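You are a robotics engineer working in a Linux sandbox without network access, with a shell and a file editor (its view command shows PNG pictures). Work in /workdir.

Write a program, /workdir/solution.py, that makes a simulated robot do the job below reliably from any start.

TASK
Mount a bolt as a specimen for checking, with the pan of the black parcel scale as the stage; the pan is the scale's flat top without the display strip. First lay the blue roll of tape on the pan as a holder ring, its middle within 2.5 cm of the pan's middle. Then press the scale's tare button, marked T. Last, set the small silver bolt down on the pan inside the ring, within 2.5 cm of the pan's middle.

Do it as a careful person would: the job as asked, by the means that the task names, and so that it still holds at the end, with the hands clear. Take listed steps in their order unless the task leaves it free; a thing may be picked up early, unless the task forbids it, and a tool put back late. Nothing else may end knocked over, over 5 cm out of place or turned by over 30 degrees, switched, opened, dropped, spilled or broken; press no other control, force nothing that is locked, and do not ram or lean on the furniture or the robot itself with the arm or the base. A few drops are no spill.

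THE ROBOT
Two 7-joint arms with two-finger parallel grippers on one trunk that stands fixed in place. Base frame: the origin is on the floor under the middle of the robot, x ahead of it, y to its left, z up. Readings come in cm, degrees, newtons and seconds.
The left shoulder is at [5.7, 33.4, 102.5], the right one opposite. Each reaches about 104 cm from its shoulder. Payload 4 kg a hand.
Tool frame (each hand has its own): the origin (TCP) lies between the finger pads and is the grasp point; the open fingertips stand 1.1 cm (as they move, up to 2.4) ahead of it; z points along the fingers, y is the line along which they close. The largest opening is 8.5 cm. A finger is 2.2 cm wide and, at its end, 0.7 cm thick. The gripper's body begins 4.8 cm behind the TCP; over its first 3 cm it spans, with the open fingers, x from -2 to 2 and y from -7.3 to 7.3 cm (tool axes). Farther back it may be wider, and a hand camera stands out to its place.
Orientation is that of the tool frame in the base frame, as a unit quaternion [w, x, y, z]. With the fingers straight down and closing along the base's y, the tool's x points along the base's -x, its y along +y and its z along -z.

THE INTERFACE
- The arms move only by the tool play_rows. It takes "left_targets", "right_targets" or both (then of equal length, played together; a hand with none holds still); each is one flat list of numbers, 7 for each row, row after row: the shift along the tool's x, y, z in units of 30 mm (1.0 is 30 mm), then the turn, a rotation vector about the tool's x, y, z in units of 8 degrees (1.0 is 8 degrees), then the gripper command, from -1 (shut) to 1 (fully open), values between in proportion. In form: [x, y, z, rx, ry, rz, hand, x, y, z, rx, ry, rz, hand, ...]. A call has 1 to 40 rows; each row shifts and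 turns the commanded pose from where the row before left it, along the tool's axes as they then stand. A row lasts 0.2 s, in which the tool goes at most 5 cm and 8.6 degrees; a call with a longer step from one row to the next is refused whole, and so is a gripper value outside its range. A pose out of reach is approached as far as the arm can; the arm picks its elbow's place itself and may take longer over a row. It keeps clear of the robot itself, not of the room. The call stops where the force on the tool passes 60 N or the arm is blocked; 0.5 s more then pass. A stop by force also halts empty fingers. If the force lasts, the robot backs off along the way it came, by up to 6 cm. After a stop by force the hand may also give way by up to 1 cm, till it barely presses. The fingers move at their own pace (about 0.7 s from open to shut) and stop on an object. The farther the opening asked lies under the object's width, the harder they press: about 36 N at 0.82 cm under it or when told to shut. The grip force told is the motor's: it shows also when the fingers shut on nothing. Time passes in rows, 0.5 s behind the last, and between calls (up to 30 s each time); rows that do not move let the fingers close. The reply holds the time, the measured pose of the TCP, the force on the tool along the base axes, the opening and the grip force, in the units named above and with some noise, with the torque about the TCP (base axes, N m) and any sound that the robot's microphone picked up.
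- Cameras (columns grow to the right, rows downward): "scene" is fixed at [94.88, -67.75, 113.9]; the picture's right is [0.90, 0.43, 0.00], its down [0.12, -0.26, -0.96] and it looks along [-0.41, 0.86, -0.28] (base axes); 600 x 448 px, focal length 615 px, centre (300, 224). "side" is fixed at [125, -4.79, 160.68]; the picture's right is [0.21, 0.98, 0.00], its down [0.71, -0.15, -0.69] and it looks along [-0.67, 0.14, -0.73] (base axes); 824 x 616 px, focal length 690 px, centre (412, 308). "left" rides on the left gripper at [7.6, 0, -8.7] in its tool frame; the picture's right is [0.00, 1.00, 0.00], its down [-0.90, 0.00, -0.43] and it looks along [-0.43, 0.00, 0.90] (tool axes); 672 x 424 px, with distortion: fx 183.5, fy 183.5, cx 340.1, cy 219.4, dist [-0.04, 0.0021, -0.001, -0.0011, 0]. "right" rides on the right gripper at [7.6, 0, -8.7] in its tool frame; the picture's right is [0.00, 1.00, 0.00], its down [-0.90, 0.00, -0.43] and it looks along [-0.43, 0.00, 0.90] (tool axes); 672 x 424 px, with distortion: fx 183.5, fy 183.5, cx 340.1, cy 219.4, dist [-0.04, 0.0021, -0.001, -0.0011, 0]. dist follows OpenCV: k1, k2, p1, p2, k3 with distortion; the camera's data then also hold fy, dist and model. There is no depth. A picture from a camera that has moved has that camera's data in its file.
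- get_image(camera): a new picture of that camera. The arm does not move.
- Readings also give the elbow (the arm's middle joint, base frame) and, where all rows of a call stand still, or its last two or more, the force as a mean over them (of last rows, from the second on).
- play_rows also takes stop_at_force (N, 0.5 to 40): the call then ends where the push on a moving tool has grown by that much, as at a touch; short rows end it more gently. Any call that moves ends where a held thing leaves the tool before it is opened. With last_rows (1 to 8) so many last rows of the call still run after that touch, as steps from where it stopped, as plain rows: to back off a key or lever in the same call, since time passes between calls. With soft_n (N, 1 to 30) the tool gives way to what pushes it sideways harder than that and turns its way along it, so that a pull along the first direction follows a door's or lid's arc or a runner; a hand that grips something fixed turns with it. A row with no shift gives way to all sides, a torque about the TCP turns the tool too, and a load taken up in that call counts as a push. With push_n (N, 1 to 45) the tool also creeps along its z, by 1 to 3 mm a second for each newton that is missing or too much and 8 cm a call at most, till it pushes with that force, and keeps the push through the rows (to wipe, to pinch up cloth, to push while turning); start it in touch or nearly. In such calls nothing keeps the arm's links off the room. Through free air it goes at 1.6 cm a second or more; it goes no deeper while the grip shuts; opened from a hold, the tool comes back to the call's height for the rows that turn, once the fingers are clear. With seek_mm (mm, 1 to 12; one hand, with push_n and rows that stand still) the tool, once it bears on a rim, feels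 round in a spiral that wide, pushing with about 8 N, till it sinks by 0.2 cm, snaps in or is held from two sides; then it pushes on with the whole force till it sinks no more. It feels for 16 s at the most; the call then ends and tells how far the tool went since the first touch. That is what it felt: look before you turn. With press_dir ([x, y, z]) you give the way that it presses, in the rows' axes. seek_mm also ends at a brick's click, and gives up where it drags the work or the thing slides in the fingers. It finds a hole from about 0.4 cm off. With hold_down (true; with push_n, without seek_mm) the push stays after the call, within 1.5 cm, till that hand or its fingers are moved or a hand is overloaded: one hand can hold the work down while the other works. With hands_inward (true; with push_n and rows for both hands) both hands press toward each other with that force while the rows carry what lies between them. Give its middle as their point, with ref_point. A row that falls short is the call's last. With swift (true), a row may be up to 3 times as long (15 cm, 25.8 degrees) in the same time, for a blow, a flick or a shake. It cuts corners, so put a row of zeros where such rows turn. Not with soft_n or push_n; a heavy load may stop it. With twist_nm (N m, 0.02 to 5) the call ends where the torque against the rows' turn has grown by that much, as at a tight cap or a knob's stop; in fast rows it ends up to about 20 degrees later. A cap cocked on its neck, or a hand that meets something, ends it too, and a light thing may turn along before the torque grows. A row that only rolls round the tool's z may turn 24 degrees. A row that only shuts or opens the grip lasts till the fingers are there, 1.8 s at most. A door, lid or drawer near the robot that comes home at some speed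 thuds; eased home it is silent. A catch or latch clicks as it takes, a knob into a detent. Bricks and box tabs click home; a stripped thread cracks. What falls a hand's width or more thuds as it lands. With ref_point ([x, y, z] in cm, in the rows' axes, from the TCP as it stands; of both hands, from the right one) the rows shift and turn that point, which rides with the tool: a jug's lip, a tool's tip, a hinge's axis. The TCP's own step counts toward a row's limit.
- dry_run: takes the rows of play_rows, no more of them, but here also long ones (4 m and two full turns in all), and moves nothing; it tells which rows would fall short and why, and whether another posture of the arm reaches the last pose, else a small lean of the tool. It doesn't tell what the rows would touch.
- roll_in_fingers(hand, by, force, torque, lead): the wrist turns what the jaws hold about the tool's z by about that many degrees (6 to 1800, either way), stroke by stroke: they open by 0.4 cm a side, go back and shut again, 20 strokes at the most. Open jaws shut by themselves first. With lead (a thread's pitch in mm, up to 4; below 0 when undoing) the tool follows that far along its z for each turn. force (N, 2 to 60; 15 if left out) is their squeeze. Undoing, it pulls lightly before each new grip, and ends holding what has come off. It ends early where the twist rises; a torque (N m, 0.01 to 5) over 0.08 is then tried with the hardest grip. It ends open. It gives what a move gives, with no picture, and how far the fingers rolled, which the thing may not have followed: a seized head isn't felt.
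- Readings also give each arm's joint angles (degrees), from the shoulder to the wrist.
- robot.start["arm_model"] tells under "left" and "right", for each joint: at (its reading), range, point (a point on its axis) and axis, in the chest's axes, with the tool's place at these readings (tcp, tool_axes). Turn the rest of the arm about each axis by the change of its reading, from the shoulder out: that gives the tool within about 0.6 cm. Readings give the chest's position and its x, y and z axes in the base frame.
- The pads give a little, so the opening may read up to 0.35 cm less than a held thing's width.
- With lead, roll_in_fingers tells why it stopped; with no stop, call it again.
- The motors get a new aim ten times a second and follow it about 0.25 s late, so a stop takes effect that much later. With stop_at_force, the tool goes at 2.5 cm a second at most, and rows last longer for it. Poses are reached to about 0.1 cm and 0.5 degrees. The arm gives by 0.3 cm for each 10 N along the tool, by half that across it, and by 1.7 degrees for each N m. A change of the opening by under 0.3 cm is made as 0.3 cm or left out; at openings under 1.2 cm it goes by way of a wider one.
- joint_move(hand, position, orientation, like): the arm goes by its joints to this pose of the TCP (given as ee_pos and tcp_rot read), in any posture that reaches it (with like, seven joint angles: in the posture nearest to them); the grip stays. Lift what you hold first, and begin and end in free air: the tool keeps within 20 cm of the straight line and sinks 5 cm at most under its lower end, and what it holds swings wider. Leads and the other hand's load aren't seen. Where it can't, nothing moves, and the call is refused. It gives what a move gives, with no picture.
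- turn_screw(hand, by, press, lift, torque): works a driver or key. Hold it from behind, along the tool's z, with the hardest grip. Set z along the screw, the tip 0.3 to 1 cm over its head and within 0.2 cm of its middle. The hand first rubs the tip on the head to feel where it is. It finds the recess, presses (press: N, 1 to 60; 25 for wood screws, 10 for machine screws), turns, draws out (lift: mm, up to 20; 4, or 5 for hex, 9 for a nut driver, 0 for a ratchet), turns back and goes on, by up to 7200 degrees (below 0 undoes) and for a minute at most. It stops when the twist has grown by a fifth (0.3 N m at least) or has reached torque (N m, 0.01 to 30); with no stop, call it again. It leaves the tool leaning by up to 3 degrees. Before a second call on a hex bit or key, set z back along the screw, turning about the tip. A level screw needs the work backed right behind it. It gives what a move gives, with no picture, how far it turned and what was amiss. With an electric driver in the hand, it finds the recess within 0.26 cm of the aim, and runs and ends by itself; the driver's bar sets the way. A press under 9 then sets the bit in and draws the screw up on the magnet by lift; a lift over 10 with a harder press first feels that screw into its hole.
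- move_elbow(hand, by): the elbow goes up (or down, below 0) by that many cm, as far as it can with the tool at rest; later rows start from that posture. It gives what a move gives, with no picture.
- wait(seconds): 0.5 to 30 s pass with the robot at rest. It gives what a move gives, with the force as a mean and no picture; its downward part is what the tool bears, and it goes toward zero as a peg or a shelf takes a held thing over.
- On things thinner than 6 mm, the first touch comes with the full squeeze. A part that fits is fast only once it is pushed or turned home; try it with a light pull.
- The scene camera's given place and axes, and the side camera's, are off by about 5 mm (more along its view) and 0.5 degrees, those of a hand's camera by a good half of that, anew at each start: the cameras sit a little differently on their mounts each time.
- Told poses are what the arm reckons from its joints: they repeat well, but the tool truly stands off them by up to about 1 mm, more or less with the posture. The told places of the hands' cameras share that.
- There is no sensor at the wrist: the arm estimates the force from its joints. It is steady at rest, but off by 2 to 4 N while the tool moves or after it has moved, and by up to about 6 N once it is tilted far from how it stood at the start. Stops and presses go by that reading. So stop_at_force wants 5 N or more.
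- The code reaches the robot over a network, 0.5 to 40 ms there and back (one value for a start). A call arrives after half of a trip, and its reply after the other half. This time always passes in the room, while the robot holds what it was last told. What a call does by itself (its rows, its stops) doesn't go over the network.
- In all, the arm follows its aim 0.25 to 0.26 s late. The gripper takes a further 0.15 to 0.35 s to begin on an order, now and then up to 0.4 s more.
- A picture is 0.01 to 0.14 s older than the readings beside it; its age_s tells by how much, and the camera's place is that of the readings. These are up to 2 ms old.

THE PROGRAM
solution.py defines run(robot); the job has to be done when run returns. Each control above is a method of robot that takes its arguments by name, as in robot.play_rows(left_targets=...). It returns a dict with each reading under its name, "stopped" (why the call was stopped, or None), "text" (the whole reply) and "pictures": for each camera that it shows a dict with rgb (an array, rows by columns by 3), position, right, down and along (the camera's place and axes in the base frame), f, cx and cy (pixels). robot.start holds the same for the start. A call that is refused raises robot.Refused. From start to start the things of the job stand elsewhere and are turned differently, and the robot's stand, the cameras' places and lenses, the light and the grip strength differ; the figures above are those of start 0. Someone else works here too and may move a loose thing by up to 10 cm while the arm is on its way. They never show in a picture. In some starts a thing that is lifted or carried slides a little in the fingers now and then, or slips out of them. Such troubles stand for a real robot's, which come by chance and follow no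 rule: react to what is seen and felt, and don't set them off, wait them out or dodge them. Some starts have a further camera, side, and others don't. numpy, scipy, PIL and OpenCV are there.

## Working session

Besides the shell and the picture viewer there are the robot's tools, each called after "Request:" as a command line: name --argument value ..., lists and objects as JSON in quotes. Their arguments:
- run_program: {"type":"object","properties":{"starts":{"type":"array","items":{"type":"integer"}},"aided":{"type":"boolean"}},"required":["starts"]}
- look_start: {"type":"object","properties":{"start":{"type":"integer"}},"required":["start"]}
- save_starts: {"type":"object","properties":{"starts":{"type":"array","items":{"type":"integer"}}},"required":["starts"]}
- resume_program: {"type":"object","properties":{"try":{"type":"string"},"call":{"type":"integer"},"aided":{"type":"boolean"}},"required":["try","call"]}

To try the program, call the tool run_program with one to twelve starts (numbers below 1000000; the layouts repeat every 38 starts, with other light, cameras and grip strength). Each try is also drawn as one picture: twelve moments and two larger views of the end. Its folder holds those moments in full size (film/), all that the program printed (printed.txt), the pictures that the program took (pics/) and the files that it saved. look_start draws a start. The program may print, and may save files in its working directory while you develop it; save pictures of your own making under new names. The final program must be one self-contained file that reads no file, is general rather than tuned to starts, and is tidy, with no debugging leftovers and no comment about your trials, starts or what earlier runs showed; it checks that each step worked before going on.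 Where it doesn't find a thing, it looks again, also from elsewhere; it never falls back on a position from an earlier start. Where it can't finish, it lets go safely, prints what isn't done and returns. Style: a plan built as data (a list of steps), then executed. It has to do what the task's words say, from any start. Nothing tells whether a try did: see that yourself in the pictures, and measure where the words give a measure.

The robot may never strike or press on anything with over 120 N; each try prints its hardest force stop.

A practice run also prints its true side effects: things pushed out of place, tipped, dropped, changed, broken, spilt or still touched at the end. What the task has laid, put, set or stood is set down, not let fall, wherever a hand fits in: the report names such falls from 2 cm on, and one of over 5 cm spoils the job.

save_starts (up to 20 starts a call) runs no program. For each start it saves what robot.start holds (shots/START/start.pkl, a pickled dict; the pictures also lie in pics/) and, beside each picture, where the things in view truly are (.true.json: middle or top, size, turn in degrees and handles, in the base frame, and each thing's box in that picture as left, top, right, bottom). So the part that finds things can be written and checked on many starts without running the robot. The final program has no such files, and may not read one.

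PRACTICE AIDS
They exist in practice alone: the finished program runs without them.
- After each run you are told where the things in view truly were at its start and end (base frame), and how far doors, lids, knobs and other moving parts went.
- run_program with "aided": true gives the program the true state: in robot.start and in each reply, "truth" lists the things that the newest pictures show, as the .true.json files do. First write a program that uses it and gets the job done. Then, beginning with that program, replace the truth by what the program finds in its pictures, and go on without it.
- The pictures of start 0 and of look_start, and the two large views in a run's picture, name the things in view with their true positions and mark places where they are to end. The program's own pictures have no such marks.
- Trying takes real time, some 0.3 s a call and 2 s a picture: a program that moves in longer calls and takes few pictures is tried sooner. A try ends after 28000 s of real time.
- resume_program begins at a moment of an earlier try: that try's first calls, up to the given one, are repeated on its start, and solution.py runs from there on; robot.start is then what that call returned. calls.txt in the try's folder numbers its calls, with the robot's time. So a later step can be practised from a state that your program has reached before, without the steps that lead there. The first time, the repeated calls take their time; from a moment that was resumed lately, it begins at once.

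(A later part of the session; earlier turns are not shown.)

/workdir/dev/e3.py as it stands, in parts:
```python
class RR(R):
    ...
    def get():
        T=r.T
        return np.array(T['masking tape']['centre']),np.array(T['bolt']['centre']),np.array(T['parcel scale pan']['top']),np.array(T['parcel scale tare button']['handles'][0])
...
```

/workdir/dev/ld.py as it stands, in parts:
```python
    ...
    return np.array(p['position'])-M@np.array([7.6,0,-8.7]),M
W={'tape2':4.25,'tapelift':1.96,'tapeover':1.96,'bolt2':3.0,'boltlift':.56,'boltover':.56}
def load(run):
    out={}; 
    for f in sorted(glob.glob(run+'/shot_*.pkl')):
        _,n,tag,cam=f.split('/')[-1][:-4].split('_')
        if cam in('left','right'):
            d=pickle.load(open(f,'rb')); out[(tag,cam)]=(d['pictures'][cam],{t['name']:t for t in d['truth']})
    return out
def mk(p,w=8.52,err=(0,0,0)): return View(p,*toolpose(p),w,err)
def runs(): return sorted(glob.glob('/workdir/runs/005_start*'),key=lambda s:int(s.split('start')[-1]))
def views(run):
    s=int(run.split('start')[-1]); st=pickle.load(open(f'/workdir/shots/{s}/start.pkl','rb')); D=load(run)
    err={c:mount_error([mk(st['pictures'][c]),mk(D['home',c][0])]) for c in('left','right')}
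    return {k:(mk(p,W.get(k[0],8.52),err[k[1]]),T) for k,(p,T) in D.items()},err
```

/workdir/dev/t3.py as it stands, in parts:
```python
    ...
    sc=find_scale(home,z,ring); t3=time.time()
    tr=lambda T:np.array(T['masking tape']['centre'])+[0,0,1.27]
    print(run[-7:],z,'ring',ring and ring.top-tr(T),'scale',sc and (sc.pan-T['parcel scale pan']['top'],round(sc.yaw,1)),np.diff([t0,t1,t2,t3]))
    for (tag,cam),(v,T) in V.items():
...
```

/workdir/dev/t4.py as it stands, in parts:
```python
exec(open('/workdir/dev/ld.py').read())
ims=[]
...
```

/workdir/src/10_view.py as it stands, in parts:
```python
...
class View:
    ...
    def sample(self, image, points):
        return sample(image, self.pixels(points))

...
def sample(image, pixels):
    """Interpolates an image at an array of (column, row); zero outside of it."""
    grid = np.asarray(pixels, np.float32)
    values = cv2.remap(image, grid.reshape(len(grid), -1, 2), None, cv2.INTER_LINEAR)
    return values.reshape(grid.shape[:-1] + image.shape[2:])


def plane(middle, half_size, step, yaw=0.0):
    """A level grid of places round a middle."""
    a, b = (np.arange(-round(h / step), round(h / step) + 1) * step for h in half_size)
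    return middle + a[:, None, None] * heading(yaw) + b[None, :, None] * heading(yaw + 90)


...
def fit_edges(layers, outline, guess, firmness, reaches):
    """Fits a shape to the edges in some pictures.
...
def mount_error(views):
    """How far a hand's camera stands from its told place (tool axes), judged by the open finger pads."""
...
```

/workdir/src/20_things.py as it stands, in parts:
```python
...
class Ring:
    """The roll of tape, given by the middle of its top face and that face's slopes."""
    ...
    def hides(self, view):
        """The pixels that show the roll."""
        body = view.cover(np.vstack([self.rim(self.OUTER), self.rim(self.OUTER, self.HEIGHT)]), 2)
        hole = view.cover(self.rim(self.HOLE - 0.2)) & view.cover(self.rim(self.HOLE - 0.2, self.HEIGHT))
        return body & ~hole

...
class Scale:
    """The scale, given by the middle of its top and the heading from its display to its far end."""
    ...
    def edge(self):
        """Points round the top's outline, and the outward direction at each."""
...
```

View /workdir/v/o.png

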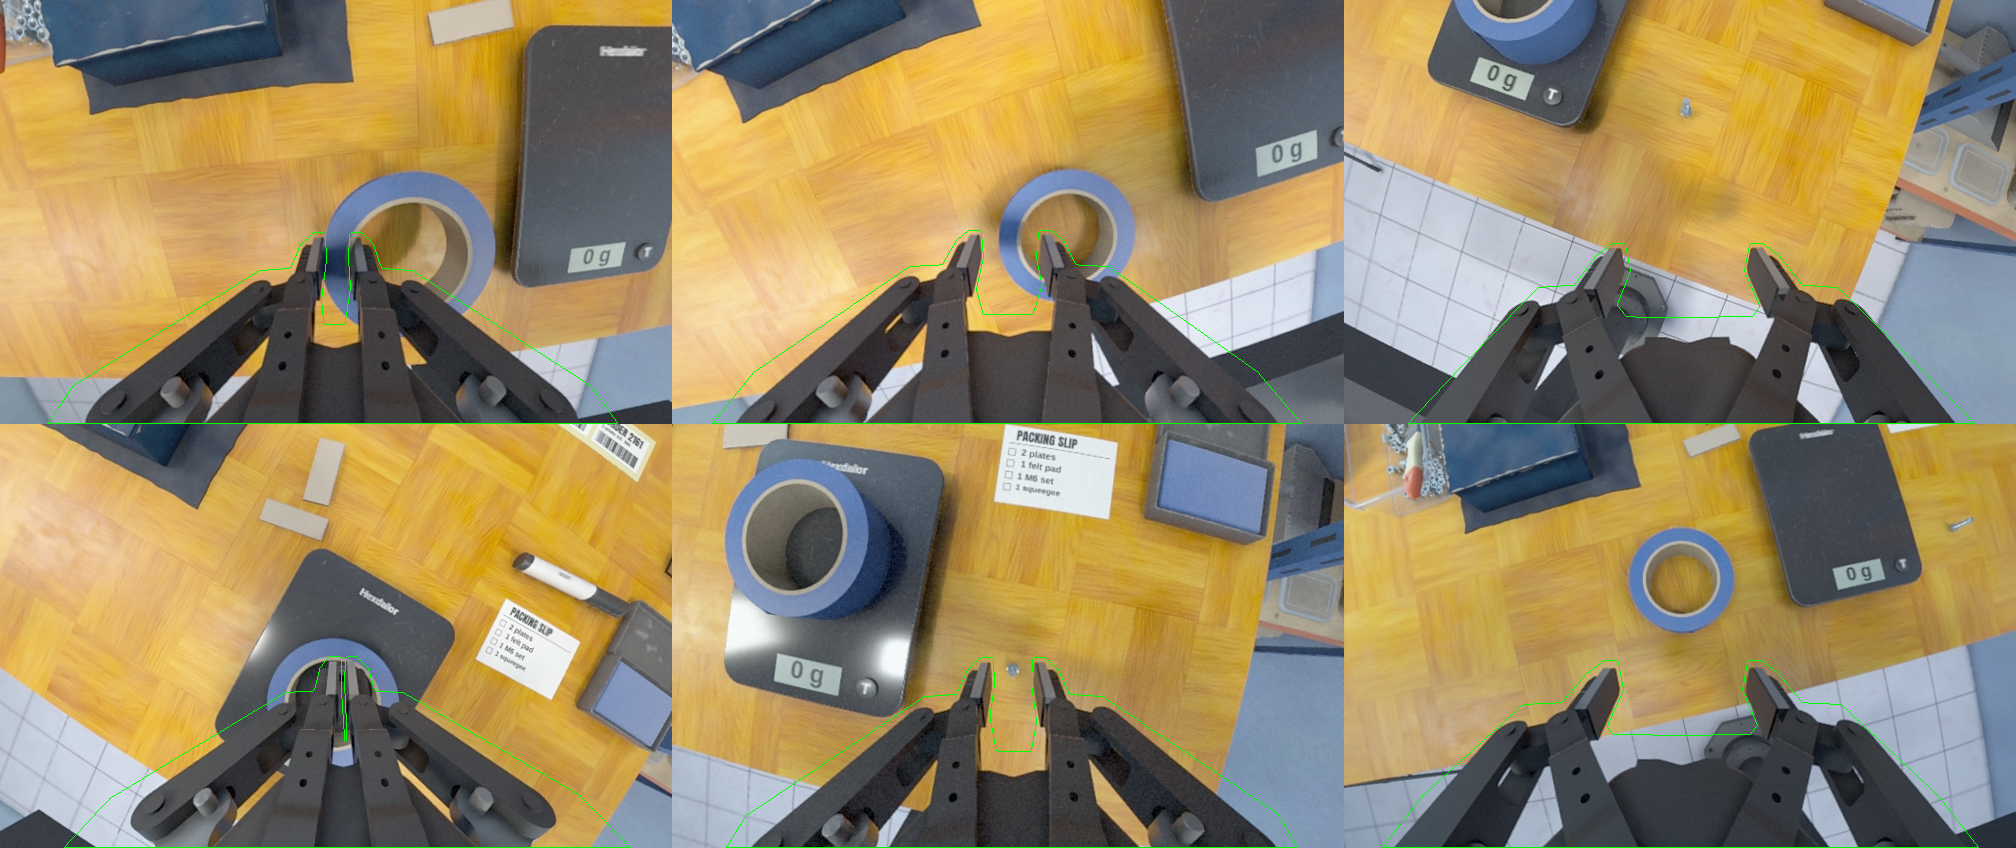

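```bash
cd /workdir && cat > dev/t5.py <<'EOF'
exec(open('/workdir/dev/ld.py').read())
np.set_printoptions(suppress=True,linewidth=200,precision=2)
res={}
for run in runs():
    s=int(run.split('start')[-1]); st=pickle.load(open(f'/workdir/shots/{s}/start.pkl','rb')); D=load(run)
    for cam in('left','right'):
        keys=[k for k in D if k[1]==cam and k[0] not in('tapelift','tapeover')]
        layers=[]
        e0=mount_error([mk(st['pictures'][cam])]+[mk(D[k][0]) for k in keys if k[0] not in W])
        for k in keys:
            v=mk(D[k][0],W.get(k[0],8.52),e0); T=D[k][1]
            if 'parcel scale pan' not in T or 'masking tape' not in T: continue
            v.sc=Scale(np.array(T['parcel scale pan']['top'])-[1.8,0,0],0); r=Ring(np.array(T['masking tape']['centre'])+[0,0,1.27],np.zeros(2))
            layers.append((v,v.warm,v.clear*~r.hides(v)))
        def outline(v,x):
            P,N=v.sc.edge(); P=P-UP*.3*(((v.position-P)*N).sum(1)>0)[:,None]
            d=(P-v.position)@v.tool-x[:3]; d=Rot.from_rotvec(np.radians(x[3:6])).inv().apply(d)
            return v.position+d@v.tool.T,(np.cross(UP,N),N)
        x,sh,vis=fit_edges(layers,outline,[0]*6,[1]*6,(5,3,2,2))
        true=e0+x[:3]
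        op=[mk(D[k][0]) for k in keys if k[0] not in W]; hv=[mk(D[k][0],W[k[0]]) for k in keys if k[0] in('tape2','bolt2')]
        S=mk(st['pictures'][cam])
        sets={'start+home':[S,op[0]],'home':op[:1],'+near':[S]+op[:2],'all':[S]+op,'near+hover':[S]+op[:2]+hv,'hover':hv}
        line=f'{s} {cam[0]} true {true} rot {x[3:]}'
        for n,vs in sets.items():
            d=mount_error(vs)-true; res.setdefault(n,[]).append(d); line+=f' {d}'
        print(line)
for n,d in res.items(): print(n,np.mean(d,0),np.std(d,0),np.abs(d).max(0))
EOF
python dev/t5.py
```

```text
0 l true [-0.23  0.14 -0.1 ] rot [ 0.   -0.09  0.18] [-0.12 -0.06 -0.12] [-0.06 -0.05  0.  ] [-0.07 -0.05 -0.06] [-0.08 -0.05 -0.09] [-0.04 -0.05 -0.01] [ 0.05 -0.03 -0.03]
0 r true [-0.06  0.01  0.13] rot [0.07 0.02 0.28] [-0.02 -0.08  0.03] [-0.03 -0.09  0.04] [-0.04 -0.11  0.1 ] [-0.03 -0.11  0.08] [-0.03 -0.08  0.1 ] [-0.01 -0.06  0.14]
1 l true [ 0.03  0.14 -0.01] rot [-0.13 -0.07 -0.15] [-0.04  0.06  0.04] [-0.04  0.08  0.04] [-0.04  0.08  0.04] [-0.03  0.08  0.04] [-0.02  0.08  0.04] [0.02 0.07 0.  ]
1 r true [ 0.2  -0.03 -0.3 ] rot [ 0.12 -0.24  0.3 ] [ 0.09 -0.21 -0.14] [-0.04 -0.12 -0.02] [-0.02 -0.15  0.01] [-0.03 -0.14  0.02] [-0.02 -0.12 -0.  ] [-0.   -0.1   0.03]
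2 l true [-0.26  0.22  0.03] rot [ 0.04 -0.05 -0.18] [ 0.02  0.06 -0.01] [-0.    0.09 -0.02] [ 0.01  0.07 -0.01] [ 0.01  0.08 -0.01] [-0.02  0.09  0.07] [-0.01  0.09  0.16]
2 r true [0.27 0.17 0.17] rot [ 0.33 -0.2  -0.01] [-0.07 -0.09 -0.02] [-0.06 -0.1  -0.04] [-0.06 -0.1  -0.03] [-0.05 -0.1  -0.04] [-0.07 -0.09  0.02] [-0.1  -0.08  0.11]
7 l true [-0.21  0.06 -0.35] rot [-0.03  0.15  0.05] [0.02 0.08 0.12] [0.04 0.06 0.08] [0.03 0.08 0.11] [0.04 0.07 0.08] [0.02 0.07 0.14] [0.01 0.05 0.2 ]
7 r true [ 0.27 -0.1   0.62] rot [-0.01 -0.18  0.06] [-0.06 -0.05  0.04] [-0.03 -0.06  0.  ] [-0.05 -0.05  0.01] [-0.03 -0.07  0.02] [-0.03 -0.04  0.02] [ 0.1  -0.03 -0.12]
11 l true [ 0.34  0.12 -0.41] rot [-0.21  0.38  0.25] [ 0.04  0.14 -0.  ] [ 0.05  0.14 -0.01] [ 0.06  0.15 -0.02] [ 0.07  0.15 -0.03] [ 0.07  0.15 -0.02] [0.1  0.15 0.01]
11 r true [ 0.19  0.25 -0.14] rot [ 0.06  0.06 -0.07] [ 0.03 -0.07  0.01] [ 0.03 -0.08 -0.  ] [ 0.05 -0.08 -0.03] [ 0.07 -0.1  -0.06] [ 0.06 -0.09 -0.02] [ 0.11 -0.08 -0.04]
15 l true [ 0.33  0.   -0.67] rot [ 0.21 -0.02 -0.09] [-0.    0.03  0.08] [0.01 0.01 0.01] [0.   0.03 0.06] [0.02 0.03 0.04] [-0.01  0.02  0.09] [-0.01  0.01  0.18]
15 r true [ 0.13 -0.21 -0.22] rot [ 0.19  0.14 -0.27] [-0.01 -0.04 -0.02] [-0.   -0.06  0.03] [ 0.01 -0.05 -0.  ] [ 0.02 -0.06 -0.03] [ 0.02 -0.05  0.01] [ 0.07 -0.04  0.  ]
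17 l true [ 0.32  0.12 -0.19] rot [ 0.01 -0.08 -0.03] [-0.06  0.05 -0.  ] [-0.07  0.07  0.03] [-0.06  0.05 -0.02] [-0.06  0.05 -0.02] [-0.06  0.05 -0.  ] [-0.04  0.05  0.  ]
17 r true [-0.02  0.04  0.28] rot [ 0.04  0.01 -0.3 ] [-0.01  0.02  0.06] [0.   0.02 0.05] [0.01 0.01 0.04] [ 0.04 -0.01 -0.02] [-0.    0.01  0.09] [-0.01  0.01  0.17]
21 l true [0.   0.04 0.03] rot [-0.21  0.41 -0.02] [0.02 0.12 0.11] [0.03 0.11 0.09] [0.03 0.12 0.1 ] [0.05 0.11 0.07] [0.02 0.12 0.14] [ 0.69  0.33 -0.85]
21 r true [0.24 0.17 0.01] rot [-0.02  0.21 -0.11] [-0.06 -0.1   0.17] [-0.03 -0.1   0.09] [-0.03 -0.11  0.13] [-0.01 -0.13  0.1 ] [-0.06 -0.09  0.18] [-0.04 -0.08  0.22]
27 l true [ 0.19 -0.2   0.14] rot [ 0.11 -0.04 -0.13] [-0.08  0.01  0.12] [-0.06 -0.01  0.09] [-0.07  0.01  0.11] [-0.04  0.01  0.07] [-0.07  0.01  0.13] [-0.07 -0.    0.18]
27 r true [0.   0.26 0.09] rot [ 0.36 -0.09 -0.02] [-0.05 -0.18 -0.08] [-0.02 -0.19 -0.04] [-0.03 -0.18 -0.03] [ 0.   -0.21 -0.05] [-0.03 -0.18  0.02] [-0.   -0.19  0.06]
28 l true [0.48 0.03 0.26] rot [ 0.06  0.24 -0.74] [-0.11  0.16  0.2 ] [-0.06  0.11  0.08] [-0.12  0.16  0.2 ] [-0.11  0.15  0.18] [-0.11  0.14  0.19] [-0.09  0.1   0.2 ]
28 r true [ 0.07 -0.   -0.07] rot [ 0.22  0.15 -0.13] [-0.03 -0.08 -0.12] [ 0.06 -0.1   0.  ] [ 0.06 -0.09 -0.03] [ 0.08 -0.11 -0.02] [ 0.06 -0.09  0.02] [ 0.   -0.08  0.2 ]
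33 l true [-0.04  0.3  -0.5 ] rot [-0.41  0.55  0.11] [ 0.13  0.05 -0.01] [ 0.14  0.07 -0.04] [ 0.14  0.06 -0.04] [ 0.13  0.06 -0.06] [ 0.15  0.06 -0.02] [ 0.2   0.07 -0.  ]
33 r true [-0.08  0.02 -0.31] rot [0.17 0.29 0.32] [ 0.02 -0.21  0.  ] [ 0.03 -0.22  0.05] [ 0.03 -0.22  0.02] [ 0.03 -0.21  0.03] [ 0.03 -0.21  0.06] [ 0.06 -0.2   0.1 ]
37 l true [ 0.47  0.05 -0.53] rot [ 0.31  0.22 -0.01] [-0.16 -0.07  0.07] [-0.13 -0.06  0.12] [-0.13 -0.06  0.11] [-0.13 -0.05  0.11] [-0.12 -0.05  0.12] [-0.05 -0.05  0.12]
37 r true [ 0.19  0.05 -0.02] rot [ 0.36  0.38 -0.12] [ 0.05 -0.08  0.07] [ 0.06 -0.09  0.05] [ 0.07 -0.09  0.05] [ 0.06 -0.09  0.04] [ 0.07 -0.08  0.06] [ 0.11 -0.07  0.07]
start+home [-0.02 -0.02  0.02] [0.06 0.1  0.09] [0.16 0.21 0.2 ]
home [-0.01 -0.02  0.03] [0.06 0.1  0.05] [0.14 0.22 0.12]
+near [-0.01 -0.02  0.03] [0.06 0.1  0.07] [0.14 0.22 0.2 ]
all [ 0.   -0.03  0.02] [0.06 0.1  0.06] [0.13 0.21 0.18]
near+hover [-0.01 -0.02  0.06] [0.06 0.1  0.06] [0.15 0.21 0.19]
hover [ 0.05 -0.01  0.05] [0.15 0.11 0.21] [0.69 0.33 0.85]
```

```bash
cd /workdir && cat > dev/t6.py <<'EOF'
exec(open('/workdir/dev/ld.py').read())
rows=[]
for run in runs():
    V,_=views(run); row=[]
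    for k in (('home','left'),('home','right'),('btn4','right'),('bolt','right'),('bolt2','right'),('boltset','right')):
        v,T=V[k]
        if 'bolt' not in T: row.append(np.zeros((160,320,3),np.uint8)); continue
        c=np.array(T['bolt']['centre'])-[0,0,1]; g=plane(c,(4,4),0.1)[::-1,::-1]
        col=v.sample(v.rgb,g); us=v.sample(v.clear,g)>.99
        ch=255*(np.indices(us.shape).sum(0)%2)
        gr=cv2.medianBlur(np.where(us[...,None],col,ch[...,None]).astype(np.uint8),31).astype(np.float32)
        ti=lambda x:(x[...,0]-x[...,2])/(x[...,0]+x[...,2]+40)
        o=np.hypot((ti(col)-ti(gr))/0.35,(col.mean(-1)-gr.mean(-1))/(0.7*gr.mean(-1)+15))
        o=np.clip(o*1.25-0.25,0,1)*us
        im=np.hstack([col[:,:,::-1],np.repeat(o[...,None]*255,3,2)]).astype(np.uint8)
        row.append(cv2.resize(im,(320,160)))
    rows.append(np.hstack(row))
cv2.imwrite('v/o.png',np.vstack(rows))
EOF
python dev/t6.py
```

```text
(no output)
```

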